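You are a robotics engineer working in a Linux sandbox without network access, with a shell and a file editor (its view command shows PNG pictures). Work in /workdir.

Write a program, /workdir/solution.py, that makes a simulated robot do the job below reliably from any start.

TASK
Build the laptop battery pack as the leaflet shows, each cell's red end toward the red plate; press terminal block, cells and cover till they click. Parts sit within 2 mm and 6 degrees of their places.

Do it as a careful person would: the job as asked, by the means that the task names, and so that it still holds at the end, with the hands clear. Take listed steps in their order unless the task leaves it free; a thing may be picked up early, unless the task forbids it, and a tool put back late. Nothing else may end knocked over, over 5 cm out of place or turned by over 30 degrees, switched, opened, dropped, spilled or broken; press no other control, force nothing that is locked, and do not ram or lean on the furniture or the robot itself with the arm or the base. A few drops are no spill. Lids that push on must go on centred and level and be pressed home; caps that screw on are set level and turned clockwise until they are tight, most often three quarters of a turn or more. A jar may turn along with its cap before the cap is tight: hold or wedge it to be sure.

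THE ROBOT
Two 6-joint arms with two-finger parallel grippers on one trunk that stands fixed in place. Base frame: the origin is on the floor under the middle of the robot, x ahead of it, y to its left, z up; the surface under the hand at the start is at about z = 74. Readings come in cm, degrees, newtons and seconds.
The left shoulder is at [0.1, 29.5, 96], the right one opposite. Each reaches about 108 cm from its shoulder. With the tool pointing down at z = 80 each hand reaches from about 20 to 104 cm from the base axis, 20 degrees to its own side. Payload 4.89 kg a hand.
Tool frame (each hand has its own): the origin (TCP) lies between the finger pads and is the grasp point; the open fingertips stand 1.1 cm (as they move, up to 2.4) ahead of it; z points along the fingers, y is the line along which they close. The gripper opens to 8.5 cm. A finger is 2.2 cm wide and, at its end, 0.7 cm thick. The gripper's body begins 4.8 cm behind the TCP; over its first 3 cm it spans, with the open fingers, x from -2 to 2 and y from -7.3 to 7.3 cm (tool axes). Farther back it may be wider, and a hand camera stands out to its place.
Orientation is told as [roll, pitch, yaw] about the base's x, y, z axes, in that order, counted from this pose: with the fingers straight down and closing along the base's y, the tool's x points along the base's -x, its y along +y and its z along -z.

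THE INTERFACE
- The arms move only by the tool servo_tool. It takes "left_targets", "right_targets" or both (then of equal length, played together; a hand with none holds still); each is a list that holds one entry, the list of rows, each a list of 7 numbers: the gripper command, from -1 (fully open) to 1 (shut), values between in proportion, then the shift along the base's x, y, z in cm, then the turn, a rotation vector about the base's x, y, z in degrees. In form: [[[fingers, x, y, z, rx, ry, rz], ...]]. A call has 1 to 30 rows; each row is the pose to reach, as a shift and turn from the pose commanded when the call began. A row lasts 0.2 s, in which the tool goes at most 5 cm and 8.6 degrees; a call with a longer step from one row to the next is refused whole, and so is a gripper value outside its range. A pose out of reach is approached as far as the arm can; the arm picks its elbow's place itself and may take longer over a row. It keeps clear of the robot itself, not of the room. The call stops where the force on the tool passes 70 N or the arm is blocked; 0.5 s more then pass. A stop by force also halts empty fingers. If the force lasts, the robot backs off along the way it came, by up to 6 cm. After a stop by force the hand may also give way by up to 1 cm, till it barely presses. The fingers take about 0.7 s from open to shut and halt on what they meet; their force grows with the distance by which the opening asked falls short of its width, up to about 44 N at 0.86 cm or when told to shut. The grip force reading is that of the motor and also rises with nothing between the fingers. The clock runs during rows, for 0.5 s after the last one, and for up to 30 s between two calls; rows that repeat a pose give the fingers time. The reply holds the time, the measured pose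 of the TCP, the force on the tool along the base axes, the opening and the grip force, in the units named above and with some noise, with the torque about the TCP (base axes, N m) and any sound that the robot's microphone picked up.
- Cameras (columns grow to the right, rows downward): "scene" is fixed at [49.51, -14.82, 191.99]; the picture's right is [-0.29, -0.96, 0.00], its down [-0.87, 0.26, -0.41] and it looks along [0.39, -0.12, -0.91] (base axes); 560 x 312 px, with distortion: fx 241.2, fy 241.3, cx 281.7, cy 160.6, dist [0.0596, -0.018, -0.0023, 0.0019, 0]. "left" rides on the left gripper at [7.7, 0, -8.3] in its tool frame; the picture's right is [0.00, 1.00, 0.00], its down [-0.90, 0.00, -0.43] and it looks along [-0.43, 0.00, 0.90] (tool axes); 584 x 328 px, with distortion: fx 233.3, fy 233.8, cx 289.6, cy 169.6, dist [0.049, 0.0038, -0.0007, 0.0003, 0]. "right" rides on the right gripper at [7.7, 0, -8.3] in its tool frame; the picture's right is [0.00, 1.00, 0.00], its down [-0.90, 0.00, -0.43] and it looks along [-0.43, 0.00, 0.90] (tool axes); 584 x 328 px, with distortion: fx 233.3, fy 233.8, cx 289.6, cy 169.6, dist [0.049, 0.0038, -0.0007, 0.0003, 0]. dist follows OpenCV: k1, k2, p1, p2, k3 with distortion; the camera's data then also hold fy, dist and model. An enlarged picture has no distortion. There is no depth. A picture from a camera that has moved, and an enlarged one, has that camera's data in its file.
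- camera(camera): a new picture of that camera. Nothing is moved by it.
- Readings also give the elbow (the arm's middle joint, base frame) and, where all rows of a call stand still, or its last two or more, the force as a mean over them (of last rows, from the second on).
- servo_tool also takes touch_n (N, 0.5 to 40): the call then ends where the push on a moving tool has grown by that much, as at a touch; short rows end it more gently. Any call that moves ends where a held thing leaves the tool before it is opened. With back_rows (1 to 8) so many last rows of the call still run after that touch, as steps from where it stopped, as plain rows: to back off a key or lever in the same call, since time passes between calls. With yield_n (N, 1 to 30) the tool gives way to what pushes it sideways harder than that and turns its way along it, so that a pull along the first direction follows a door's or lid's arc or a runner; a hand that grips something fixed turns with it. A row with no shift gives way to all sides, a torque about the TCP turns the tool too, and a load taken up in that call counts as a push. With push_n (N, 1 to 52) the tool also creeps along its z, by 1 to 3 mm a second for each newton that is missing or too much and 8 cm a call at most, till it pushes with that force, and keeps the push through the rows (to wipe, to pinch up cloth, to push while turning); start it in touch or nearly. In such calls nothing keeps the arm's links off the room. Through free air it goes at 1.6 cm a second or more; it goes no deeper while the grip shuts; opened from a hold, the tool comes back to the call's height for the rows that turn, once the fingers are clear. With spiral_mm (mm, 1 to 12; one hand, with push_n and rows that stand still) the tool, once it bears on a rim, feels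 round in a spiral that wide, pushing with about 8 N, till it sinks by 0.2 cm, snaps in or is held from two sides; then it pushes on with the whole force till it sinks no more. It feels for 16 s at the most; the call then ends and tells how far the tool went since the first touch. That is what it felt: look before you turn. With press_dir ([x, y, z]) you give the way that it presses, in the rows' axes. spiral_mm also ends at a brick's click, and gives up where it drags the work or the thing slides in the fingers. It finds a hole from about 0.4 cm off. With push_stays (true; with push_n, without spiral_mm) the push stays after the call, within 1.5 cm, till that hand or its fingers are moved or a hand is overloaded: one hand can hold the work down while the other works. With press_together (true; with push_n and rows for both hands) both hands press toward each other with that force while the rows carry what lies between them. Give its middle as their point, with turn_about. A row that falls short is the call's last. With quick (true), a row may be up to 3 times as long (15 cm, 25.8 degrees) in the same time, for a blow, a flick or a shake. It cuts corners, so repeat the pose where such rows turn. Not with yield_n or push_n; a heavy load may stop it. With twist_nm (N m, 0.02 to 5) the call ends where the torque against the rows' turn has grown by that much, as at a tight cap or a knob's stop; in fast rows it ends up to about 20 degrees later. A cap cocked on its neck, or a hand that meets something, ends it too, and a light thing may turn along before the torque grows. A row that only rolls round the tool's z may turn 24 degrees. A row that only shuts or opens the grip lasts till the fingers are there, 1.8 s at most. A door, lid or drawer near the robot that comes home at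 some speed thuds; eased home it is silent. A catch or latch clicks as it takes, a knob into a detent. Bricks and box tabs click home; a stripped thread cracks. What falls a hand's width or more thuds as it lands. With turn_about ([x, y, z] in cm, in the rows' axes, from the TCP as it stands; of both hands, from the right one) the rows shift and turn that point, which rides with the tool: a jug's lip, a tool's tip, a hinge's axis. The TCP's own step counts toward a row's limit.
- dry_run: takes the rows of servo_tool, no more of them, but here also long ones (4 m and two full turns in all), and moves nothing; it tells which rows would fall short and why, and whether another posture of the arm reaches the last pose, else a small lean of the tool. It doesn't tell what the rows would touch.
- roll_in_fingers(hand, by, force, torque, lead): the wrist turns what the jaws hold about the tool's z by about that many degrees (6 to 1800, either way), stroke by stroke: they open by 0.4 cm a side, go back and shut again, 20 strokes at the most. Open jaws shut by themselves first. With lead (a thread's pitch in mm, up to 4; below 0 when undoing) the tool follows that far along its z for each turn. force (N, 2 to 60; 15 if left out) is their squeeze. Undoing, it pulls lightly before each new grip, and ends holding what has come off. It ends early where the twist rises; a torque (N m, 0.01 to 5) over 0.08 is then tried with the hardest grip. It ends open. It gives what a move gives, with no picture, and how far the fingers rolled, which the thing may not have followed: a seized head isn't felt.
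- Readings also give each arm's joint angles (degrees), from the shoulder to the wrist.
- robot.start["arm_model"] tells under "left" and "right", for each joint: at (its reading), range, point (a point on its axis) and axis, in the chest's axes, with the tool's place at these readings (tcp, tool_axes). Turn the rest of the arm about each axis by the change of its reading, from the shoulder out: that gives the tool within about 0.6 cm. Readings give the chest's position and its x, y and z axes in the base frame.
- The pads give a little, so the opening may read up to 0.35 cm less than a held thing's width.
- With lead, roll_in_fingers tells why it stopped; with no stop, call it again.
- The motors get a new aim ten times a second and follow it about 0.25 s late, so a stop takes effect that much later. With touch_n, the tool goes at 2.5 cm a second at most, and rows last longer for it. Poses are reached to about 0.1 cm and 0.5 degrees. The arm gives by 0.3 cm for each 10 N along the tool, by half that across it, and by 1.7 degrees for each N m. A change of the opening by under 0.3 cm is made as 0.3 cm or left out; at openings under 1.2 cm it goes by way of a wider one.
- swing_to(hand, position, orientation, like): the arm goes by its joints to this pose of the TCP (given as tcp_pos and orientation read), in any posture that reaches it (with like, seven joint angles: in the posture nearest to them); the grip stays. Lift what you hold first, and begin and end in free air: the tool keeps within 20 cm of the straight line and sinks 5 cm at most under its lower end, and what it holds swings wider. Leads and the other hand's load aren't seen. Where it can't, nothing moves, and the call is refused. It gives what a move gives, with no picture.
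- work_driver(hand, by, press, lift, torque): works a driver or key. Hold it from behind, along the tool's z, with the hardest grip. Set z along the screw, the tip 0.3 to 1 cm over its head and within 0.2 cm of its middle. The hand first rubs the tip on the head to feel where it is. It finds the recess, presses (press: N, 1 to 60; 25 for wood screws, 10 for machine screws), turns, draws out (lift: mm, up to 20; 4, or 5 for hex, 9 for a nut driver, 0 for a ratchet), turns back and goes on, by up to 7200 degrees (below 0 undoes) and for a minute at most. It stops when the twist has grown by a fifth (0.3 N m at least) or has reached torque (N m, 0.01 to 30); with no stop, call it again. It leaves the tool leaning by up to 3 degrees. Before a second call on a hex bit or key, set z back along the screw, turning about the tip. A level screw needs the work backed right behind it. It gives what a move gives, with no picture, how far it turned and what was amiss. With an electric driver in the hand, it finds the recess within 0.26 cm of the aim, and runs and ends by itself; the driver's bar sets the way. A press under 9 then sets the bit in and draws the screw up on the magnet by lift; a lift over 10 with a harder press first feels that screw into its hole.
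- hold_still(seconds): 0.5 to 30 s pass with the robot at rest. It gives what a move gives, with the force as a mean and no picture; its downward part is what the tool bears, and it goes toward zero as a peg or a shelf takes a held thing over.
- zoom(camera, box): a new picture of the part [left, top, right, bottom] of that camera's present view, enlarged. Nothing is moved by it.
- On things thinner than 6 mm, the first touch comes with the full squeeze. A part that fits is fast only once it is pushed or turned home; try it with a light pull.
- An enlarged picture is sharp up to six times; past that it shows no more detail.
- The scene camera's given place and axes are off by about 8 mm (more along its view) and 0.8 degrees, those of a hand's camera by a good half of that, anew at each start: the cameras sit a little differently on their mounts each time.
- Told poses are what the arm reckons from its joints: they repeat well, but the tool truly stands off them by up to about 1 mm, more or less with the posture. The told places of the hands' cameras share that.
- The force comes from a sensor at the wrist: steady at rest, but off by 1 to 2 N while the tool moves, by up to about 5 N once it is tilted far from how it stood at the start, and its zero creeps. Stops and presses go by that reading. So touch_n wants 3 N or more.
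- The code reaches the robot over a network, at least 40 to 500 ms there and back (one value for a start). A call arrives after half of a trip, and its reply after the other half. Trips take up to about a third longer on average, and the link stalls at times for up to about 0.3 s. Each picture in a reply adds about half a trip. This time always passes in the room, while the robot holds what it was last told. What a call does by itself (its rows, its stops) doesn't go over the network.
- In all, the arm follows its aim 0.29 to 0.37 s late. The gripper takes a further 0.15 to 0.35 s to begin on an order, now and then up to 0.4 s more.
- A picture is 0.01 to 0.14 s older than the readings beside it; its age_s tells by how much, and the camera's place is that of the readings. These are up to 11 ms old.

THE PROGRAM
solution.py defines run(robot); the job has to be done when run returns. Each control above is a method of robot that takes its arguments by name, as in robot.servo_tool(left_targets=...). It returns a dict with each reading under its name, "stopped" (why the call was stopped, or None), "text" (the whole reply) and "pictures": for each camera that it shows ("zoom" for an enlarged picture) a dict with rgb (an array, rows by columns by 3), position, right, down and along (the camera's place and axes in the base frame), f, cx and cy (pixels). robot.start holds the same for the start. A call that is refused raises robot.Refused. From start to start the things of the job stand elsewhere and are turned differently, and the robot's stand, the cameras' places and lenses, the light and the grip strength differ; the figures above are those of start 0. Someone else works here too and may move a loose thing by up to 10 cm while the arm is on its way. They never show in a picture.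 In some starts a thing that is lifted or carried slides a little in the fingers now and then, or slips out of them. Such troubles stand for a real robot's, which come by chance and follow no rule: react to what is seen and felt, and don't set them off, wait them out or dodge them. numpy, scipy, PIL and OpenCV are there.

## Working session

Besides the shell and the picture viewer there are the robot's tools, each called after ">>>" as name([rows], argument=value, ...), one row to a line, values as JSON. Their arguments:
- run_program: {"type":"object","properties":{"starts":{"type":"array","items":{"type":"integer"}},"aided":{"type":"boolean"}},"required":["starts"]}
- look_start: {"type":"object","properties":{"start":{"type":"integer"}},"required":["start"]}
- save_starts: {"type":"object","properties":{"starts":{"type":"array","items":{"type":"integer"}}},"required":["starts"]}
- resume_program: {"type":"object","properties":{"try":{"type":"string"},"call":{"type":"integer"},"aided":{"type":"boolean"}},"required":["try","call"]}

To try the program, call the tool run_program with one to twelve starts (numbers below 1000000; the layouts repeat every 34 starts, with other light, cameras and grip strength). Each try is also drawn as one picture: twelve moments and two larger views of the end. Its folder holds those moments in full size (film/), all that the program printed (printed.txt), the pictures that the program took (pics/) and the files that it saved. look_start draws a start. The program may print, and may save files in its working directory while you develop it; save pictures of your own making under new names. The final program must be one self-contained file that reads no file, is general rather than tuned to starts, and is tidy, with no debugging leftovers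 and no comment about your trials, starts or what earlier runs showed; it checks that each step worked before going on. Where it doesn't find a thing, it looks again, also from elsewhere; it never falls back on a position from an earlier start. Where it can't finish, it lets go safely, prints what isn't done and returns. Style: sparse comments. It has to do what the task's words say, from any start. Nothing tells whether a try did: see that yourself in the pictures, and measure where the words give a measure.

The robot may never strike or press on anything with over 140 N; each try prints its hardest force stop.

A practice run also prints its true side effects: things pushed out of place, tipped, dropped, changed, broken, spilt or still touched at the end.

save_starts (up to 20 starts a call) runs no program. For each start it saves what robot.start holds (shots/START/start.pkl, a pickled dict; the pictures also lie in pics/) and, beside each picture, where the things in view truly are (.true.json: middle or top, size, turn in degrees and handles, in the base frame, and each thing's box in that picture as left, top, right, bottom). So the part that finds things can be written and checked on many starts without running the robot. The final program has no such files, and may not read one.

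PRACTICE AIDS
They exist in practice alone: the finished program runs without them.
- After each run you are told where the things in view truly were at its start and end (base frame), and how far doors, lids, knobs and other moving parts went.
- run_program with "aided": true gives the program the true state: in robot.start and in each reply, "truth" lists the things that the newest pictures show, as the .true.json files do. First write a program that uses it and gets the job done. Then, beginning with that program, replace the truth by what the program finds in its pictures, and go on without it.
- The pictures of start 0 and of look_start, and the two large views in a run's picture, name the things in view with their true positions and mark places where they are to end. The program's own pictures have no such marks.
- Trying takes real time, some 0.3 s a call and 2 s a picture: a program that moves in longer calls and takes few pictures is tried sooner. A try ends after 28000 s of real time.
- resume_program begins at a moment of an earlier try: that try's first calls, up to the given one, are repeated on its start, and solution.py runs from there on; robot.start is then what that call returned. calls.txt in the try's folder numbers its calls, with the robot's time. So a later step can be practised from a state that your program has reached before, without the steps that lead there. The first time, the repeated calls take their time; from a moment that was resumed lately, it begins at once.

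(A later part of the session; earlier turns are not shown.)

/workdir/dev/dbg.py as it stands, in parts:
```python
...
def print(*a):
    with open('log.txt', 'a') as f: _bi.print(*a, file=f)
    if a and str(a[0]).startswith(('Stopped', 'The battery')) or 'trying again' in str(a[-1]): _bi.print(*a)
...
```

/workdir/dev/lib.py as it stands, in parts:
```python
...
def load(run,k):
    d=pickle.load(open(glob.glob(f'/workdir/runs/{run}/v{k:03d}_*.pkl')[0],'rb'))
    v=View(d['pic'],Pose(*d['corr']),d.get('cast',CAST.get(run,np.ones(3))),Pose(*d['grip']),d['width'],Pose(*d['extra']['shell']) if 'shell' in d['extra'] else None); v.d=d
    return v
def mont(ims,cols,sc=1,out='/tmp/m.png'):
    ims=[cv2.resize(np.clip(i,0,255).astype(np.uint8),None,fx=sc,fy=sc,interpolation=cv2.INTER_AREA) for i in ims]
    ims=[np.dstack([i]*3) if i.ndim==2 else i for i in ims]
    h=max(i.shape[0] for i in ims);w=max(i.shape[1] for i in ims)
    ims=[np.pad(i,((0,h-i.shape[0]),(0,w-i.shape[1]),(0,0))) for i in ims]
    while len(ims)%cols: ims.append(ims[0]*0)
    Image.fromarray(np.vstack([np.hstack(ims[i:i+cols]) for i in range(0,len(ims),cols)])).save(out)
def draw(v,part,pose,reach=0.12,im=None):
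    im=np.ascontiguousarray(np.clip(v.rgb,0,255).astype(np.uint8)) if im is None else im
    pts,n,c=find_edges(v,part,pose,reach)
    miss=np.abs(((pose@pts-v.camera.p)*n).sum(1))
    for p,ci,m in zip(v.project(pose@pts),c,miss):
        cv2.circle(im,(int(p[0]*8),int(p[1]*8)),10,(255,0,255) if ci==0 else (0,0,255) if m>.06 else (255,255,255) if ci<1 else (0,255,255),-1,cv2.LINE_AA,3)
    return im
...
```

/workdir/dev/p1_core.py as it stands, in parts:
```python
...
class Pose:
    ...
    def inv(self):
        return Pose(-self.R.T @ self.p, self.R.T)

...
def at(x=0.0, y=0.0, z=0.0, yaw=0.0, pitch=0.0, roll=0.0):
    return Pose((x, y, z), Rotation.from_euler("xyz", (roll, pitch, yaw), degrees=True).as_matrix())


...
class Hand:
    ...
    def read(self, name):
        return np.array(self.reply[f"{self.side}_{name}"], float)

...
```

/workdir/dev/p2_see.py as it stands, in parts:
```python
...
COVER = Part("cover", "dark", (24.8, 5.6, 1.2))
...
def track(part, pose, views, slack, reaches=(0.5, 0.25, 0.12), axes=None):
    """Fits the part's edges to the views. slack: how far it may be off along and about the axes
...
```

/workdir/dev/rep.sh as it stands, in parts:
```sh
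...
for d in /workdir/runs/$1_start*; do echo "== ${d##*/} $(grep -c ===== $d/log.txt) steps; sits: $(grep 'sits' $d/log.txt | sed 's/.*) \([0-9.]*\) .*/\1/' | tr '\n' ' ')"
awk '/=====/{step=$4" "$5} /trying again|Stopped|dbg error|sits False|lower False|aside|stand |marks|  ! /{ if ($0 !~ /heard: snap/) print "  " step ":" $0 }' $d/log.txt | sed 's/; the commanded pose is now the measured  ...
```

>>> run_program(starts=[0,5,9,11,12,14,15,17], aided=true)

```text
start 0: the program ran to its end; ended at 965 s after 502 calls; force stops 0; side effects: none; picture: runs/020_start0/film.png
truly, at the start (base frame, cm): blue minus plate middle [73.9, -8.3, 75.4], turned -87.0 degrees; yellow link plate middle [74.2, -14.7, 75.4], turned -87.0 degrees; yellow link plate middle [73.8, -5.1, 75.4], turned -87.0 degrees; red plus plate middle [74.1, -11.5, 75.4], turned -87.0 degrees; protection board middle [73.7, -1.9, 75.3], turned 3.0 degrees; white terminal block middle [76.5, 3.9, 74.7], turned -22.0 degrees; lithium cell middle [62.2, -39.7, 74.9], turned 87.0 degrees; lithium cell middle [70.8, -22.1, 74.9], turned 50.0 degrees; lithium cell middle [71.0, -36.4, 75.4], turned 6.0 degrees; lithium cell middle [92.5, -44.0, 74.9], turned -167.0 degrees; lithium cell middle [73.6, -58.1, 74.9], turned -32.0 degrees; lithium cell middle [76.7, -42.4, 75.3], turned -173.0 degrees; battery pack cover middle [92.0, -15.5, 74.6], turned -91.0 degrees; laptop drive middle [32.0, -60.0, 90.3], turned -83.0 degrees; wireless card middle [48.0, -73.0, 90.1], turned -83.0 degrees; cell cradle middle [71.2, -38.0, 74.5], turned -84.0 degrees
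truly, at the end (base frame, cm): blue minus plate middle [82.1, -11.4, 75.5], turned -90.0 degrees; yellow link plate middle [82.2, -25.5, 75.5], turned -89.0 degrees; yellow link plate middle [82.2, -18.5, 75.5], turned -90.0 degrees; red plus plate middle [82.1, -32.5, 75.5], turned -90.0 degrees; protection board middle [84.8, -22.0, 75.5], turned -90.0 degrees; white terminal block middle [82.6, -34.7, 75.5], turned -89.0 degrees; lithium cell middle [83.2, -14.9, 75.6], turned -90.0 degrees; lithium cell middle [83.2, -21.9, 75.6], turned -90.0 degrees; lithium cell middle [83.2, -28.9, 75.6], turned -90.0 degrees; lithium cell middle [81.0, -28.9, 75.6], turned -90.0 degrees; lithium cell middle [81.0, -21.9, 75.6], turned -90.0 degrees; battery pack cover middle [82.6, -22.9, 76.1], turned -90.0 degrees; battery pack shell middle [82.6, -22.9, 75.2], turned -90.0 degrees; slotted parts stand middle [73.9, -8.3, 74.5], turned -87.0 degrees; battery leaflet middle [111.2, -24.5, 87.3], turned -86.0 degrees; cell cradle middle [71.2, -38.0, 74.5], turned -84.0 degrees
the plus plate slipped out of the fingers - trying again
the terminal block slipped out of the fingers - trying again
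the cell slipped out of the fingers - trying again
the cell slipped out of the fingers - trying again
the cell slipped out of the fingers - trying again
The battery pack is built.

start 5: the program ran to its end; ended at 793 s after 417 calls; force stops 0; side effects: none; picture: runs/020_start5/film.png
truly, at the start (base frame, cm): blue minus plate middle [56.5, -17.6, 75.4], turned -105.0 degrees; yellow link plate middle [54.8, -23.8, 75.4], turned -105.0 degrees; yellow link plate middle [57.3, -14.5, 75.4], turned -105.0 degrees; red plus plate middle [55.6, -20.7, 75.4], turned -105.0 degrees; protection board middle [58.2, -11.4, 75.3], turned -15.0 degrees; white terminal block middle [84.9, -37.6, 74.7], turned -158.0 degrees; lithium cell middle [56.7, -31.2, 74.9], turned -116.0 degrees; lithium cell middle [47.3, -30.5, 74.9], turned -144.0 degrees; lithium cell middle [48.0, -41.9, 74.9], turned -102.0 degrees; lithium cell middle [67.2, -57.2, 74.9], turned -9.0 degrees; lithium cell middle [77.0, -48.1, 74.9], turned 61.0 degrees; lithium cell middle [61.5, -66.0, 74.9], turned -55.0 degrees; battery pack cover middle [75.0, -16.4, 74.6], turned -92.0 degrees; cell cradle middle [55.0, -46.0, 74.5], turned -90.0 degrees; slotted parts stand middle [56.5, -17.6, 74.5], turned -105.0 degrees; battery pack shell middle [67.5, -33.0, 75.2], turned -90.0 degrees
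truly, at the end (base frame, cm): blue minus plate middle [67.2, -21.4, 75.5], turned -90.0 degrees; yellow link plate middle [67.1, -35.4, 75.5], turned -90.0 degrees; yellow link plate middle [67.2, -28.4, 75.5], turned -90.0 degrees; red plus plate middle [67.1, -42.5, 75.5], turned -90.0 degrees; protection board middle [69.7, -32.0, 75.5], turned -90.0 degrees; white terminal block middle [67.6, -44.7, 75.4], turned -90.0 degrees; lithium cell middle [68.2, -39.0, 75.6], turned -90.0 degrees; lithium cell middle [68.2, -25.0, 75.6], turned -90.0 degrees; lithium cell middle [68.2, -32.0, 75.6], turned -90.0 degrees; lithium cell middle [66.0, -39.0, 75.6], turned -90.0 degrees; battery pack cover middle [67.6, -33.0, 76.1], turned -90.0 degrees; battery pack shell middle [67.6, -33.0, 75.2], turned -90.0 degrees; cell cradle middle [55.0, -46.0, 74.5], turned -90.0 degrees; slotted parts stand middle [56.5, -17.6, 74.5], turned -105.0 degrees; battery leaflet middle [98.7, -31.8, 87.3], turned -90.0 degrees
the link plate slipped out of the fingers - trying again
the terminal block was not gripped - trying again
the cell slipped out of the fingers - trying again
The battery pack is built.

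start 9: the program ran to its end; ended at 536 s after 211 calls; force stops 0; side effects: none; picture: runs/020_start9/film.png
truly, at the start (base frame, cm): blue minus plate middle [67.1, -8.7, 75.4], turned -75.0 degrees; yellow link plate middle [68.8, -14.9, 75.4], turned -75.0 degrees; yellow link plate middle [66.2, -5.6, 75.4], turned -75.0 degrees; red plus plate middle [67.9, -11.8, 75.4], turned -75.0 degrees; protection board middle [65.4, -2.5, 75.3], turned 15.0 degrees; white terminal block middle [64.1, -20.5, 74.7], turned 153.0 degrees; lithium cell middle [69.6, -24.0, 74.9], turned -55.0 degrees; lithium cell middle [64.8, -52.5, 74.9], turned 126.0 degrees; lithium cell middle [56.8, -34.8, 74.9], turned -57.0 degrees; lithium cell middle [87.8, -27.1, 74.9], turned -137.0 degrees; lithium cell middle [58.5, -18.6, 74.9], turned -113.0 degrees; lithium cell middle [88.5, -39.5, 74.9], turned 176.0 degrees; battery pack cover middle [88.6, -7.6, 74.6], turned -88.0 degrees; cell cradle middle [65.0, -36.0, 74.5], turned -90.0 degrees; slotted parts stand middle [67.1, -8.7, 74.5], turned -75.0 degrees; battery pack shell middle [77.5, -23.0, 75.2], turned -90.0 degrees
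truly, at the end (base frame, cm): blue minus plate middle [77.1, -11.4, 75.5], turned -90.0 degrees; yellow link plate middle [68.8, -14.9, 75.4], turned -75.0 degrees; yellow link plate middle [76.6, -4.3, 74.9], turned 0.0 degrees; red plus plate middle [77.1, -32.5, 75.5], turned 91.0 degrees; protection board middle [65.4, -2.5, 75.3], turned 15.0 degrees; white terminal block middle [64.1, -20.5, 74.7], turned 153.0 degrees; lithium cell middle [70.1, -21.0, 74.9], turned -75.0 degrees; lithium cell middle [56.8, -34.8, 74.9], turned -57.0 degrees; lithium cell middle [87.8, -27.1, 74.9], turned -137.0 degrees; lithium cell middle [58.5, -18.6, 74.9], turned -113.0 degrees; lithium cell middle [88.5, -39.5, 74.9], turned 176.0 degrees; battery pack cover middle [88.6, -7.6, 74.6], turned -88.0 degrees; slotted parts stand middle [67.1, -8.7, 74.5], turned -75.0 degrees; battery pack shell middle [77.5, -23.0, 75.2], turned -90.0 degrees; battery leaflet middle [103.6, -19.4, 87.3], turned -89.0 degrees; cell cradle middle [65.0, -36.0, 74.5], turned -90.0 degrees
the plus plate slipped out of the fingers - trying again
the plus plate slipped out of the fingers - trying again
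the plus plate was not gripped - trying again
the minus plate slipped out of the fingers - trying again
the link plate slipped out of the fingers - trying again
Stopped: row 1 steps farther than a row can; nothing moved. Not fitted: link plate, link plate, protection board, terminal block, cell, cell, cell, cell, cell, cell, cover

start 11: the program ran to its end; ended at 1052 s after 571 calls; force stops 0; side effects: none; picture: runs/020_start11/film.png
truly, at the start (base frame, cm): blue minus plate middle [63.0, -12.4, 75.4], turned -95.0 degrees; yellow link plate middle [62.5, -18.8, 75.4], turned -95.0 degrees; yellow link plate middle [63.3, -9.2, 75.4], turned -95.0 degrees; red plus plate middle [62.7, -15.6, 75.4], turned -95.0 degrees; protection board middle [63.5, -6.0, 75.3], turned -5.0 degrees; white terminal block middle [61.3, -46.4, 74.7], turned -178.0 degrees; lithium cell middle [68.0, -30.9, 75.4], turned 0.0 degrees; lithium cell middle [83.7, -50.9, 74.9], turned 36.0 degrees; lithium cell middle [59.9, -59.1, 74.9], turned -78.0 degrees; lithium cell middle [61.2, -24.3, 74.9], turned -157.0 degrees; lithium cell middle [69.5, -55.4, 74.9], turned -60.0 degrees; lithium cell middle [60.2, -31.4, 74.9], turned -101.0 degrees; battery pack cover middle [89.9, -18.9, 74.6], turned -106.0 degrees; slotted parts stand middle [63.0, -12.4, 74.5], turned -95.0 degrees; cell cradle middle [67.9, -39.3, 74.5], turned -90.0 degrees; battery pack shell middle [77.5, -28.0, 75.2], turned -90.0 degrees
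truly, at the end (base frame, cm): blue minus plate middle [77.1, -16.4, 75.5], turned -90.0 degrees; yellow link plate middle [77.1, -30.5, 75.5], turned -90.0 degrees; yellow link plate middle [77.2, -23.5, 75.5], turned -90.0 degrees; red plus plate middle [77.2, -37.5, 75.5], turned -90.0 degrees; protection board middle [79.7, -27.0, 75.5], turned 90.0 degrees; lithium cell middle [76.0, -20.0, 75.6], turned -91.0 degrees; lithium cell middle [78.2, -34.0, 75.6], turned -90.0 degrees; lithium cell middle [78.2, -27.0, 75.6], turned -90.0 degrees; battery pack cover middle [77.6, -28.0, 76.1], turned -90.0 degrees; battery pack shell middle [77.6, -28.0, 75.2], turned -90.0 degrees; cell cradle middle [67.9, -39.3, 74.5], turned -90.0 degrees; slotted parts stand middle [63.0, -12.4, 74.5], turned -95.0 degrees; battery leaflet middle [110.2, -33.9, 87.3], turned -90.0 degrees
the minus plate slipped out of the fingers - trying again
the link plate slipped out of the fingers - trying again
the protection board slipped out of the fingers - trying again
the terminal block slipped out of the fingers - trying again
the cell slipped out of the fingers - trying again
the cell slipped out of the fingers - trying again
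The battery pack is built.

start 12: the program ran to its end; ended at 1245 s after 646 calls; force stops 0; side effects: none; picture: runs/020_start12/film.png
truly, at the start (base frame, cm): blue minus plate middle [42.2, -6.9, 75.4], turned -96.0 degrees; yellow link plate middle [41.6, -13.3, 75.4], turned -96.0 degrees; yellow link plate middle [42.6, -3.8, 75.4], turned -96.0 degrees; red plus plate middle [41.9, -10.1, 75.4], turned -96.0 degrees; protection board middle [42.9, -0.6, 75.3], turned -6.0 degrees; white terminal block middle [53.8, -1.2, 74.7], turned 83.0 degrees; lithium cell middle [39.0, -19.6, 74.9], turned -27.0 degrees; lithium cell middle [63.0, -14.5, 74.9], turned 54.0 degrees; lithium cell middle [32.1, -33.2, 74.9], turned -77.0 degrees; lithium cell middle [52.9, -45.3, 74.9], turned -127.0 degrees; lithium cell middle [33.3, -10.9, 74.9], turned 56.0 degrees; lithium cell middle [50.6, -45.1, 74.9], turned 55.0 degrees; battery pack cover middle [64.3, -38.1, 74.6], turned -78.0 degrees; cell cradle middle [40.0, -36.0, 74.5], turned -90.0 degrees; slotted parts stand middle [42.2, -6.9, 74.5], turned -96.0 degrees; battery pack shell middle [52.5, -23.0, 75.2], turned -90.0 degrees
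truly, at the end (base frame, cm): blue minus plate middle [52.1, -11.4, 75.5], turned -90.0 degrees; yellow link plate middle [52.1, -25.5, 75.5], turned -90.0 degrees; yellow link plate middle [52.2, -18.4, 75.5], turned -90.0 degrees; red plus plate middle [52.2, -32.5, 75.5], turned -90.0 degrees; protection board middle [54.8, -21.9, 75.5], turned -90.0 degrees; white terminal block middle [52.6, -34.7, 75.4], turned -90.0 degrees; lithium cell middle [53.2, -28.9, 75.6], turned -90.0 degrees; lithium cell middle [51.0, -28.9, 75.6], turned -90.0 degrees; lithium cell middle [51.0, -21.9, 75.6], turned -90.0 degrees; lithium cell middle [51.0, -14.9, 75.6], turned -90.0 degrees; battery pack cover middle [52.6, -22.9, 76.2], turned -90.0 degrees; slotted parts stand middle [42.2, -6.9, 74.5], turned -96.0 degrees; battery pack shell middle [52.6, -22.9, 75.2], turned -90.0 degrees; cell cradle middle [40.0, -36.0, 74.5], turned -90.0 degrees
the minus plate slipped out of the fingers - trying again
the link plate slipped out of the fingers - trying again
the terminal block slipped out of the fingers - trying again
the cell slipped out of the fingers - trying again
the cell slipped out of the fingers - trying again
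the cell slipped out of the fingers - trying again
the cover slipped out of the fingers - trying again
Stopped: the cover was not found. Not fitted: cover

start 14: the program ran to its end; ended at 849 s after 299 calls; force stops 0; side effects: none; picture: runs/020_start14/film.png
truly, at the start (base frame, cm): blue minus plate middle [62.8, -8.3, 75.4], turned -79.0 degrees; yellow link plate middle [64.1, -14.6, 75.4], turned -79.0 degrees; yellow link plate middle [62.2, -5.1, 75.4], turned -79.0 degrees; red plus plate middle [63.5, -11.4, 75.4], turned -79.0 degrees; protection board middle [61.6, -2.0, 75.3], turned 11.0 degrees; white terminal block middle [72.0, -53.4, 74.7], turned -160.0 degrees; lithium cell middle [75.5, -47.0, 74.9], turned 82.0 degrees; lithium cell middle [54.2, -11.0, 74.9], turned -96.0 degrees; lithium cell middle [65.5, -28.1, 74.9], turned -90.0 degrees; lithium cell middle [59.7, -29.5, 75.4], turned 93.0 degrees; lithium cell middle [51.8, -22.8, 74.9], turned -107.0 degrees; lithium cell middle [51.8, -35.0, 74.9], turned -98.0 degrees; battery pack cover middle [83.1, -22.6, 74.6], turned -86.0 degrees; cell cradle middle [61.2, -36.6, 74.5], turned -85.0 degrees; wireless card middle [38.0, -73.0, 90.1], turned -83.0 degrees; slotted parts stand middle [62.8, -8.3, 74.5], turned -79.0 degrees
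truly, at the end (base frame, cm): blue minus plate middle [63.6, -8.1, 75.4], turned -73.0 degrees; yellow link plate middle [65.6, -14.2, 75.4], turned -73.0 degrees; yellow link plate middle [62.8, -5.0, 75.4], turned -73.0 degrees; red plus plate middle [65.1, -12.7, 74.7], turned 70.0 degrees; protection board middle [61.9, -2.0, 75.3], turned 17.0 degrees; white terminal block middle [72.0, -53.4, 74.7], turned -160.0 degrees; lithium cell middle [75.5, -47.0, 74.9], turned 82.0 degrees; lithium cell middle [54.2, -11.0, 74.9], turned -96.0 degrees; lithium cell middle [65.5, -28.1, 74.9], turned -90.0 degrees; lithium cell middle [59.7, -29.5, 75.4], turned 93.0 degrees; lithium cell middle [51.8, -22.8, 74.9], turned -107.0 degrees; lithium cell middle [51.8, -35.0, 74.9], turned -98.0 degrees; battery pack cover middle [83.1, -22.6, 74.6], turned -86.0 degrees; slotted parts stand middle [63.6, -8.1, 74.5], turned -74.0 degrees; battery pack shell middle [72.5, -23.0, 75.2], turned -90.0 degrees; cell cradle middle [61.2, -36.6, 74.5], turned -85.0 degrees
the plus plate slipped out of the fingers - trying again
solution.py:1476: UserWarning: Gimbal lock detected. Setting third angle to zero since it is not possible to uniquely determine all angles.
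  def _tb(s, part, pose, hold): print(_t(), ' hold', hold.grip, 'open %.2f' % hold.opening, hold.use, 'yaw %.0f' % (pose @ hold.grip).yaw)
the plus plate was not gripped - trying again
the plus plate was not gripped - trying again
the plus plate was not gripped - trying again
the plus plate was not gripped - trying again
the plus plate was not gripped - trying again
the plus plate was not gripped - trying again
the plus plate was not gripped - trying again
the plus plate was not gripped - trying again
the plus plate was not gripped - trying again
the plus plate was not gripped - trying again
the plus plate was not gripped - trying again
the plus plate was not gripped - trying again
the plus plate was not gripped - trying again
Stopped: the plus plate could not be fitted. Not fitted: plus plate, minus plate, link plate, link plate, protection board, terminal block, cell, cell, cell, cell, cell, cell, cover

start 15: the program ran to its end; ended at 4112 s after 2812 calls; force stops 0; side effects: none; picture: runs/020_start15/film.png
truly, at the start (base frame, cm): blue minus plate middle [57.5, -9.0, 75.4], turned -104.0 degrees; yellow link plate middle [56.0, -15.2, 75.4], turned -104.0 degrees; yellow link plate middle [58.3, -5.9, 75.4], turned -104.0 degrees; red plus plate middle [56.8, -12.1, 75.4], turned -104.0 degrees; protection board middle [59.1, -2.8, 75.3], turned -14.0 degrees; white terminal block middle [57.1, -22.4, 74.7], turned -102.0 degrees; lithium cell middle [75.6, -48.2, 74.9], turned 166.0 degrees; lithium cell middle [60.5, -55.7, 74.9], turned -177.0 degrees; lithium cell middle [78.4, -41.5, 74.9], turned -26.0 degrees; lithium cell middle [52.3, -33.9, 74.9], turned -131.0 degrees; lithium cell middle [65.9, -35.2, 74.9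], turned -84.0 degrees; lithium cell middle [60.0, -44.6, 75.4], turned 0.0 degrees; battery pack cover middle [81.7, -14.7, 74.6], turned -80.0 degrees; slotted parts stand middle [57.5, -9.0, 74.5], turned -104.0 degrees; wireless card middle [38.0, -73.0, 90.1], turned -83.0 degrees; cell cradle middle [60.0, -36.0, 74.5], turned -90.0 degrees
truly, at the end (base frame, cm): blue minus plate middle [72.1, -11.5, 75.5], turned -92.0 degrees; yellow link plate middle [72.1, -25.5, 75.5], turned -88.0 degrees; yellow link plate middle [72.1, -18.5, 75.5], turned -90.0 degrees; red plus plate middle [72.1, -32.5, 75.5], turned -90.0 degrees; protection board middle [68.7, -21.8, 75.5], turned -33.0 degrees; white terminal block middle [72.6, -34.7, 75.4], turned -90.0 degrees; lithium cell middle [79.5, -22.5, 74.9], turned -80.0 degrees; lithium cell middle [73.2, -22.0, 75.6], turned -90.0 degrees; lithium cell middle [65.1, -13.0, 74.9], turned -90.0 degrees; lithium cell middle [73.2, -15.0, 75.6], turned -90.0 degrees; lithium cell middle [73.2, -29.0, 75.6], turned -90.0 degrees; lithium cell middle [71.0, -15.0, 75.6], turned -90.0 degrees; battery pack cover middle [81.9, -14.6, 74.6], turned -80.0 degrees; slotted parts stand middle [57.6, -8.9, 74.5], turned -104.0 degrees; battery pack shell middle [72.6, -23.0, 75.2], turned -90.0 degrees; cell cradle middle [60.0, -36.0, 74.5], turned -90.0 degrees
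the protection board slipped out of the fingers - trying again
the terminal block slipped out of the fingers - trying again
the cell slipped out of the fingers - trying again
the cell slipped out of the fingers - trying again
the cell slipped out of the fingers - trying again
the cell slipped out of the fingers - trying again
the cell did not go in - trying again
the cell did not go in - trying again
the cell did not go in - trying again
the cell did not go in - trying again
the cell did not go in - trying again
the cell did not go in - trying again
the cell did not go in - trying again
the cell did not go in - trying again
the cell did not go in - trying again
the cell did not go in - trying again
the cell did not go in - trying again
the cell did not go in - trying again
the cell did not go in - trying again
Stopped: the cell could not be fitted. Not fitted: cell, cell, cover

start 17: the program ran to its end; ended at 925 s after 495 calls; force stops 0; side effects: none; picture: runs/020_start17/film.png
truly, at the start (base frame, cm): blue minus plate middle [55.5, -18.5, 75.4], turned -97.0 degrees; yellow link plate middle [54.6, -24.9, 75.4], turned -97.0 degrees; yellow link plate middle [55.9, -15.3, 75.4], turned -97.0 degrees; red plus plate middle [55.0, -21.7, 75.4], turned -97.0 degrees; protection board middle [56.3, -12.2, 75.3], turned -7.0 degrees; white terminal block middle [60.8, -32.0, 74.7], turned 66.0 degrees; lithium cell middle [48.1, -36.1, 74.9], turned -117.0 degrees; lithium cell middle [54.5, -33.3, 75.2], turned -64.0 degrees; lithium cell middle [54.6, -42.1, 75.4], turned 110.0 degrees; lithium cell middle [47.6, -49.6, 74.9], turned -151.0 degrees; lithium cell middle [50.6, -61.8, 74.9], turned 21.0 degrees; lithium cell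 middle [66.4, -54.5, 74.9], turned -56.0 degrees; battery pack cover middle [77.0, -43.1, 74.6], turned -95.0 degrees; slotted parts stand middle [55.5, -18.5, 74.5], turned -97.0 degrees; wireless card middle [33.0, -83.0, 90.1], turned -83.0 degrees; wireless card middle [28.0, -83.0, 90.1], turned -90.0 degrees
truly, at the end (base frame, cm): blue minus plate middle [67.1, -21.6, 75.5], turned -90.0 degrees; yellow link plate middle [67.1, -35.6, 75.5], turned -90.0 degrees; yellow link plate middle [67.1, -28.6, 75.5], turned -90.0 degrees; red plus plate middle [67.1, -42.6, 75.5], turned -90.0 degrees; protection board middle [69.7, -32.1, 75.5], turned 90.0 degrees; white terminal block middle [67.6, -44.8, 75.4], turned -90.0 degrees; lithium cell middle [66.0, -32.0, 75.6], turned -90.0 degrees; lithium cell middle [68.2, -39.0, 75.6], turned -90.0 degrees; lithium cell middle [66.0, -25.0, 75.6], turned -90.0 degrees; lithium cell middle [68.2, -25.0, 75.6], turned -90.0 degrees; lithium cell middle [66.0, -39.0, 75.6], turned -90.0 degrees; battery pack cover middle [67.6, -33.0, 76.1], turned -90.0 degrees; battery pack shell middle [67.6, -33.0, 75.2], turned -90.0 degrees; battery leaflet middle [95.7, -33.9, 87.3], turned -99.0 degrees; cell cradle middle [55.0, -46.0, 74.5], turned -90.0 degrees; slotted parts stand middle [55.5, -18.5, 74.5], turned -97.0 degrees
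the plus plate slipped out of the fingers - trying again
the link plate slipped out of the fingers - trying again
the protection board slipped out of the fingers - trying again
the cell slipped out of the fingers - trying again
the cell slipped out of the fingers - trying again
The battery pack is built.
```

```bash
cd /workdir && F='s/true-est.*//; s/; the commanded pose is now the measured one//; s/  */ /g; s/ - trying again//'; echo "## 9"; tail -n +4 runs/020_start9/log.txt | grep -vE "route|survey|taken|inhand|=====|sits True|lower True" | sed "$F" | cut -c1-130 | tail -34; echo "## 12"; awk '/===== 12 /{p=1} p' runs/020_start12/log.txt | sed "$F" | cut -c1-130 | sed -n 4,18p
```

```text
## 9
 press 3 z 2.10 [-0.1 0.2 2.6] [-0.1 0.05 0.02]
the plus plate was not gripped
[292 v36] rec1 (-16.16 -5.43 0.07 | -87.5 5.8 63.7) 0.78 
[295 v37] rec2 (-16.33 -5.15 -0.52 | 89.8 -0.1 60.7) 0.87 
[302 v38] rec3 (-16.35 -5.15 -0.47 | 89.4 -0.1 60.9) 0.82 
[302 v38] hold (0.71 2.31 0.00 | 90.0 0.0 180.0) open 3.10 stand yaw 151
 press 3 z 1.63 [-1. -0.6 4.7] [ 0.08 -0.03 0.03]
 ! force right [0.8 2.8 5.5] [ 0.03 -0.02 0.02] (72.51 -5.90 76.35 | 0.2 0.3 151.0)
[316 v39] left grasp True 0.39 [-1.8 0. -0.8] (57.84 -9.26 81.88 | -55.0 0.5 45.3) (57.85 -9.26 81.90 | -55.1 0.2 45.5) [ 29.9 48.
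[337 v39] stood (0.44 0.00 -2.39 | -0.0 -0.1 -0.0) 0.39
[363 v42] rec1 (-13.67 -9.86 0.49 | 20.1 -7.9 100.9) 0.84 
[365 v43] rec2 (-13.24 -9.90 0.70 | -0.4 -0.1 105.2) 0.67 
[368 v44] rec3 (-13.24 -9.90 0.70 | -0.6 -0.2 105.2) 0.74 
[368 v44] hold (-0.00 0.00 2.55 | 0.0 0.0 0.0) open 1.74 fit yaw 15
[382 v45] ! FORCED DROP at (-10.50 0.08 4.82 | -0.0 -0.0 89.9)
the minus plate slipped out of the fingers
[409 v50] rec1 (-11.06 0.30 0.40 | 17.6 -5.5 88.1) 0.81 
[412 v51] rec2 (-10.53 0.07 0.83 | -0.1 -0.1 89.9) 0.78 
[417 v53] rec1 (-16.73 -10.72 0.55 | 19.4 -11.2 99.2) 0.85 
[420 v54] rec2 (-16.33 -10.77 0.74 | 0.0 -0.2 105.2) 0.71 
[423 v55] rec3 (-16.33 -10.78 0.73 | 0.1 -0.1 105.2) 0.77 
[423 v55] hold (-0.00 0.00 2.55 | 0.0 0.0 0.0) open 1.74 fit yaw 15
[437 v55] ! FORCED DROP at (3.50 6.50 6.11 | 0.0 -0.1 90.0)
the link plate slipped out of the fingers
[469 v60] rec1 (-7.02 6.06 -0.47 | -89.4 0.8 88.9) 0.93 
[471 v61] rec2 (-6.94 6.01 -0.27 | 90.0 3.4 90.6) 0.97 
[474 v62] rec3 (-6.95 6.00 -0.28 | -90.0 3.8 90.6) 0.93 
[474 v62] hold (-0.71 -2.27 0.00 | 90.0 0.0 0.0) open 3.10 stand yaw 1
 press 3 z 1.90 [-0.1 -0.1 4.2] [0.02 0.18 0.05]
[491 v63] left grasp True 0.39 [-2.4 0.4 -0.4] (71.97 -3.06 82.02 | -56.4 -0.3 55.4) (72.04 -3.05 82.07 | -56.5 -0.1 55.4) [ 21.3 
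[513 v63] stood (0.35 -0.00 -2.44 | 0.0 -0.0 -0.0) 0.39
 ! [521] ['right hand out of reach, approached as far as the arm can: row 3 (row 3: joint 3 at its end (1 is at the shoulder); sho
Stopped: row 1 steps farther than a row can; nothing moved. Not fitted: link plate, link plate, protection board, terminal block, 
[532 v63] aside (-17.50 -0.50 0.22 | 0.0 0.0 180.0)
## 12
[1062 v160] hold (-0.00 0.00 1.61 | 0.0 0.0 0.0) open 7.00 fit yaw -78
[1071 v160] taken 5.61
[1074 v161] inhand (-0.00 -0.03 -0.00 | 0.0 -0.0 -0.1) 
[1077 v161] ! FORCED DROP at (1.01 0.51 4.51 | -0.0 -0.1 0.1)
the cover slipped out of the fingers
[1092 v165] survey cove:0.62,0.46 cell: plus: minu: link: prot: term:
[1097 v166] rec1 (0.96 0.48 1.58 | -0.0 0.1 -0.1) 0.77 
[1100 v167] rec2 (0.79 -0.49 0.12 | -0.8 -0.8 0.4) 0.39 
[1105 v168] rec1 (4.72 -7.81 3.00 | -18.2 -1.3 90.3) -0.85 
[1117 v172] survey cove:0.62,0.46 cell: plus: minu: link: prot: term:
[1123 v173] rec1 (0.98 0.48 1.61 | -0.1 -0.0 -0.1) 0.77 
[1126 v174] rec2 (0.79 -0.52 0.09 | -0.6 -0.2 -0.0) 0.40 
[1130 v175] rec1 (8.77 -9.30 0.27 | 20.0 -6.5 115.7) -0.89 
[1132 v176] rec1 (11.43 -7.09 2.27 | 0.8 12.3 90.8) -0.75 
[1161 v188] survey cove:0.63,0.49 cell: plus: minu: link: prot: term:
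```

```bash
cd /workdir && F='s/true-est.*//; s/; the commanded pose is now the measured one//; s/  */ /g; s/ - trying again//'; grep -E "\[521\]" runs/020_start9/log.txt | cut -c1-330; echo "## 9 early"; tail -n +3 runs/020_start9/log.txt | grep -vE "route|survey|inhand|=====|sits True|lower True" | sed "$F" | cut -c1-110 | head -24 | tail -20; echo "## 14"; tail -n +4 runs/020_start14/log.txt | grep -E "DROP|rec3|hold|press|early|force" | sed "$F" | cut -c1-110 | head -24; cat > /tmp/a.py <<'E'
exec(open('/workdir/dev/lib.py').read())
ims=[]
fs=sorted(glob.glob('/workdir/runs/020_start14/v*_approach.pkl'))
for f in (fs[1],fs[2],fs[-1]):
    ims.append(load('020_start14',int(f.split('/')[-1][1:4])).rgb)
ims.append(load('020_start12',167).rgb)
mont(ims,2,0.9)
E
python3 /tmp/a.py
```

```text
      ! [521]  ['right hand out of reach, approached as far as the arm can: row 3 (row 3: joint 3 at its end (1 is at the shoulder); short by 2.5 cm and 0.0 degrees)']
## 9 early
[117 v17] taken 0.39
[120 v17] ! FORCED DROP at (-0.30 -5.94 6.04 | 0.0 0.0 90.0)
the plus plate slipped out of the fingers
[161 v22] rec1 (-1.70 -6.05 1.16 | 21.2 -8.1 82.0) 0.64 
[165 v23] rec2 (-2.61 -5.70 0.58 | -89.9 30.5 105.5) 0.91 
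[169 v24] rec3 (-2.61 -5.69 0.56 | 90.0 30.5 105.3) 0.95 
[169 v24] hold (-0.71 2.27 -0.00 | -90.0 0.0 0.0) open 3.10 stand yaw 15
[177 v24] taken 1.77
 ! [182] stopped in row 23 (right hand): the held thing left the tool []
the plus plate slipped out of the fingers
[230 v29] rec1 (-16.17 -5.49 0.19 | -87.8 6.4 63.9) 0.79 
[234 v30] rec2 (-16.34 -5.14 -0.47 | 89.9 -0.1 61.0) 0.87 
[236 v31] rec3 (-16.36 -5.17 -0.48 | 89.9 -0.1 60.8) 0.87 
[236 v31] hold (-0.71 2.31 0.00 | -90.0 0.0 0.0) open 3.10 stand yaw -29
 press 3 z 2.10 [-0.1 0.2 2.6] [-0.1 0.05 0.02]
the plus plate was not gripped
[292 v36] rec1 (-16.16 -5.43 0.07 | -87.5 5.8 63.7) 0.78 
[295 v37] rec2 (-16.33 -5.15 -0.52 | 89.8 -0.1 60.7) 0.87 
[302 v38] rec3 (-16.35 -5.15 -0.47 | 89.4 -0.1 60.9) 0.82 
[302 v38] hold (0.71 2.31 0.00 | 90.0 0.0 180.0) open 3.10 stand yaw 151
## 14
[105 v17] rec3 (-10.58 -8.53 0.71 | -0.5 0.0 101.3) 0.67 
[105 v17] hold (0.00 0.00 2.55 | 0.0 0.0 0.0) open 1.74 fit yaw 11
[118 v17] ! FORCED DROP at (-2.01 -5.98 6.10 | -0.3 -0.0 95.6)
[168 v24] rec3 (-8.95 -8.18 0.03 | 89.6 0.2 101.5) 0.84 
[168 v24] hold (0.00 2.07 0.00 | -90.0 -90.0 0.0) open 5.58 aside yaw -79
[228 v31] rec3 (-9.01 -8.20 0.07 | -90.0 0.3 101.1) 0.85 
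[228 v31] hold (-0.00 -2.07 0.50 | 90.0 90.0 0.0) open 5.58 aside yaw -79
[290 v38] rec3 (-9.09 -8.20 0.22 | 70.5 -0.5 101.1) 0.72 
[290 v38] hold (0.00 2.23 0.38 | 0.0 80.0 90.0) open 5.58 aside yaw 101
[345 v45] rec3 (-9.09 -8.16 0.18 | 70.3 -0.1 101.5) 0.69 
[349 v46] rec3 (-9.02 -8.13 0.03 | 89.8 0.1 101.7) 0.88 
[351 v47] rec3 (-9.02 -8.14 0.04 | 89.9 0.1 101.7) 0.71 
[351 v47] hold (0.00 2.07 -0.25 | -90.0 90.0 0.0) open 5.58 aside yaw 102
[397 v54] rec3 (-9.00 -8.06 0.07 | 89.7 0.3 102.0) 0.87 
[397 v54] hold (0.00 2.07 -0.25 | -90.0 -90.0 0.0) open 5.58 aside yaw -78
[441 v61] rec3 (-9.02 -7.93 0.03 | 89.9 0.1 102.4) 0.71 
[441 v61] hold (0.00 2.07 0.00 | -90.0 90.0 0.0) open 5.58 aside yaw 102
[491 v68] rec3 (-9.02 -7.92 0.05 | 89.6 0.2 102.5) 0.78 
[491 v68] hold (0.00 2.23 -0.38 | 180.0 -80.0 90.0) open 5.58 aside yaw -77
[555 v75] rec3 (-9.03 -7.76 0.04 | 89.7 0.4 103.4) 0.83 
[555 v75] hold (0.00 2.07 -0.25 | -90.0 -90.0 0.0) open 5.58 aside yaw -77
[615 v82] rec3 (-9.09 -7.60 0.07 | 89.8 0.3 103.9) 0.84 
[615 v82] hold (-0.00 2.07 -0.50 | -90.0 -90.0 0.0) open 5.58 aside yaw -76
[676 v89] rec3 (-9.13 -7.50 0.03 | 89.7 0.0 104.6) 0.81 
```

View /tmp/m.png

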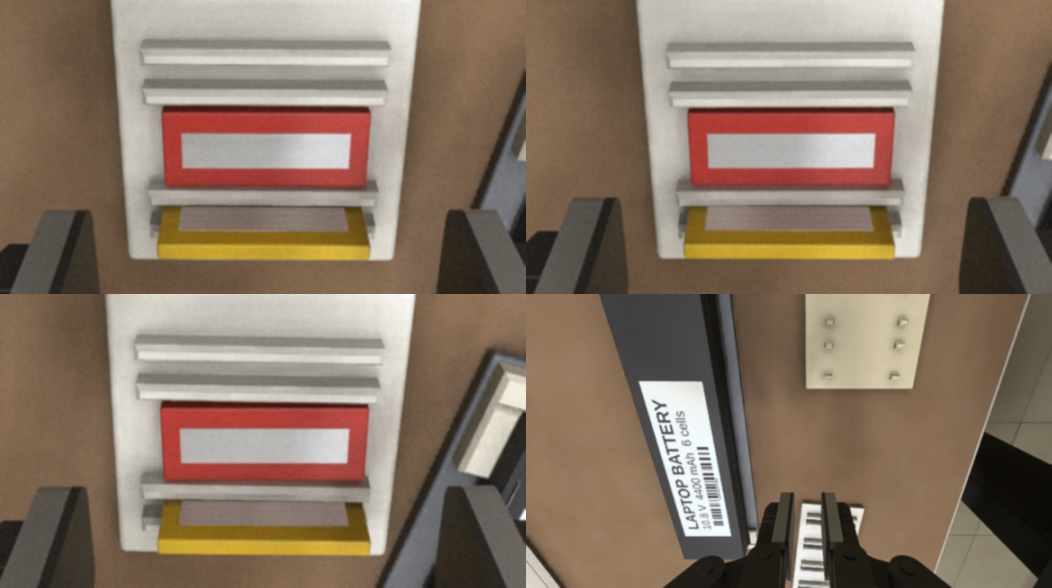

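```bash
cd /workdir && F='s/true-est.*//; s/; the commanded pose is now the measured one//; s/  */ /g; s/ - trying again//'; cat > /tmp/a.py <<'E'
exec(open('/workdir/dev/lib.py').read())
last=None
for f in sorted(glob.glob('/workdir/runs/020_start15/v*.pkl'))[30:150]:
    d=pickle.load(open(f,'rb')); S=Pose(*d['extra']['shell'])
    for t in d['truth']:
        if 'board' in t['name']:
            p=S.inv()@t['centre']
            if last is None or np.linalg.norm(p-last)>0.2: print(os.path.basename(f),d['t'],p,t['yaw'],t.get('tilt'))
            last=p
V=[load('020_start12',k) for k in (166,167)]
S=V[0].shell; g=S@at(1,.475,1.58)
for vs in (V[:1],V[1:],V):
    p,s=track(COVER,g,vs,(0.4,0.4,0.3,8,8,8),(0.4,)); p2,s2=track(COVER,p,vs,(0.2,0.2,0.15,4,4,4),(0.25,0.12)); print(S.inv()@p,s,S.inv()@p2,s2)
mont([draw(v,COVER,g) for v in V],2)
E
python3 /tmp/a.py; awk '/===== 8 /{p=1} p' runs/020_start15/log.txt | grep -E "DROP|rec[23]|hold|aside|=====|early|force|did not|lower" | sed "$F" | cut -c1-100 | head -22
```

```text
v031_examine.pkl 195.4 [-19.21 -13.02   0.51] -14.0 0
v038_survey.pkl 249.0 [ -8.62 -10.44   0.41] -15.0 4
v045_insert.pkl 297.6 [-0.11  2.55  3.31] -90.0 1
v046_sits.pkl 306.4 [-0.04  2.59  0.71] -90.0 0
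v081_survey.pkl 554.4 [ 0.59 -1.01  1.81] -77.0 92
v125_insert.pkl 799.0 [ 0.87 -1.12  1.81] -73.0 93
v126_sits.pkl 830.0 [ 1.17 -1.32  1.81] -71.0 92
v144_insert.pkl 916.1 [ 1.17 -0.52  1.81] -71.0 95
(0.96 0.49 1.59 | 0.0 0.0 -0.1) 0.8470588235294118 (0.96 0.49 1.59 | -0.0 0.0 -0.1) 0.8470588235294118
(0.98 0.48 1.59 | 0.0 -0.0 -0.1) 0.8352941176470589 (0.98 0.48 1.59 | 0.0 -0.0 -0.1) 0.8352941176470589
(0.97 0.48 1.59 | 0.0 -0.0 -0.1) 0.8411764705882353 (0.97 0.48 1.58 | -0.1 0.0 -0.1) 0.8470588235294118
[491 v70] ===== 8 cell
[499 v72] rec2 (13.14 -6.15 0.26 | 0.0 1.2 6.0) 0.93 
[499 v72] hold (-0.00 0.00 2.14 | 0.0 0.0 0.0) open 3.22 fit yaw -84
[513 v73] ! FORCED DROP at (6.89 1.05 5.12 | -0.0 0.1 -0.2)
[534 v79] rec2 (5.45 1.10 0.88 | 0.0 -0.5 -179.7) 0.70 
[537 v80] rec3 (5.46 1.09 0.88 | 0.0 -0.3 -179.7) 0.68 
[537 v80] hold (0.00 -0.00 2.14 | 0.0 0.0 180.0) open 3.22 fit yaw -90
 ! force right [ 1. 0.1 15.4] [ 0. 0.01 -0.28] (73.46 -27.54 78.68 | 0.2 0.4 -89.7)
[572 v86] rec2 (5.39 1.14 0.88 | 0.0 -0.3 179.7) 0.57 
[580 v87] rec3 (6.90 1.09 0.89 | 0.0 -0.7 -0.3) 0.59 
[590 v88] ===== 9 cell
[616 v95] rec2 (-1.53 1.15 0.87 | 0.0 -0.2 179.9) 0.72 
[621 v97] rec2 (5.48 1.13 0.88 | 0.0 -0.4 179.9) 0.54 
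[644 v103] rec2 (-1.56 1.14 0.89 | 0.0 -0.1 179.9) 0.64 
[655 v106] rec2 (-1.65 -1.59 1.26 | 0.0 16.2 5.7) -0.74 
[689 v120] rec2 (1.22 -0.98 1.01 | 0.0 23.6 -157.7) -0.82 
[694 v122] rec2 (27.89 -6.07 0.26 | 0.0 0.8 43.9) 0.93 
[694 v122] hold (0.00 0.00 2.14 | 0.0 0.0 0.0) open 3.22 fit yaw -46
[749 v123] lower False (0.30 0.06 2.16 | -0.0 -0.2 0.1) [0.4 0.7 0.3]
[798 v124] lower False (0.27 0.04 2.24 | 0.1 0.3 -0.2) [0.5 0.3 0.6]
[818 v125] lower True (-0.10 0.02 1.17 | 0.0 -0.2 -0.2) [0.7 0.3 1. ]
[830 v126] ===== 10 cell
```

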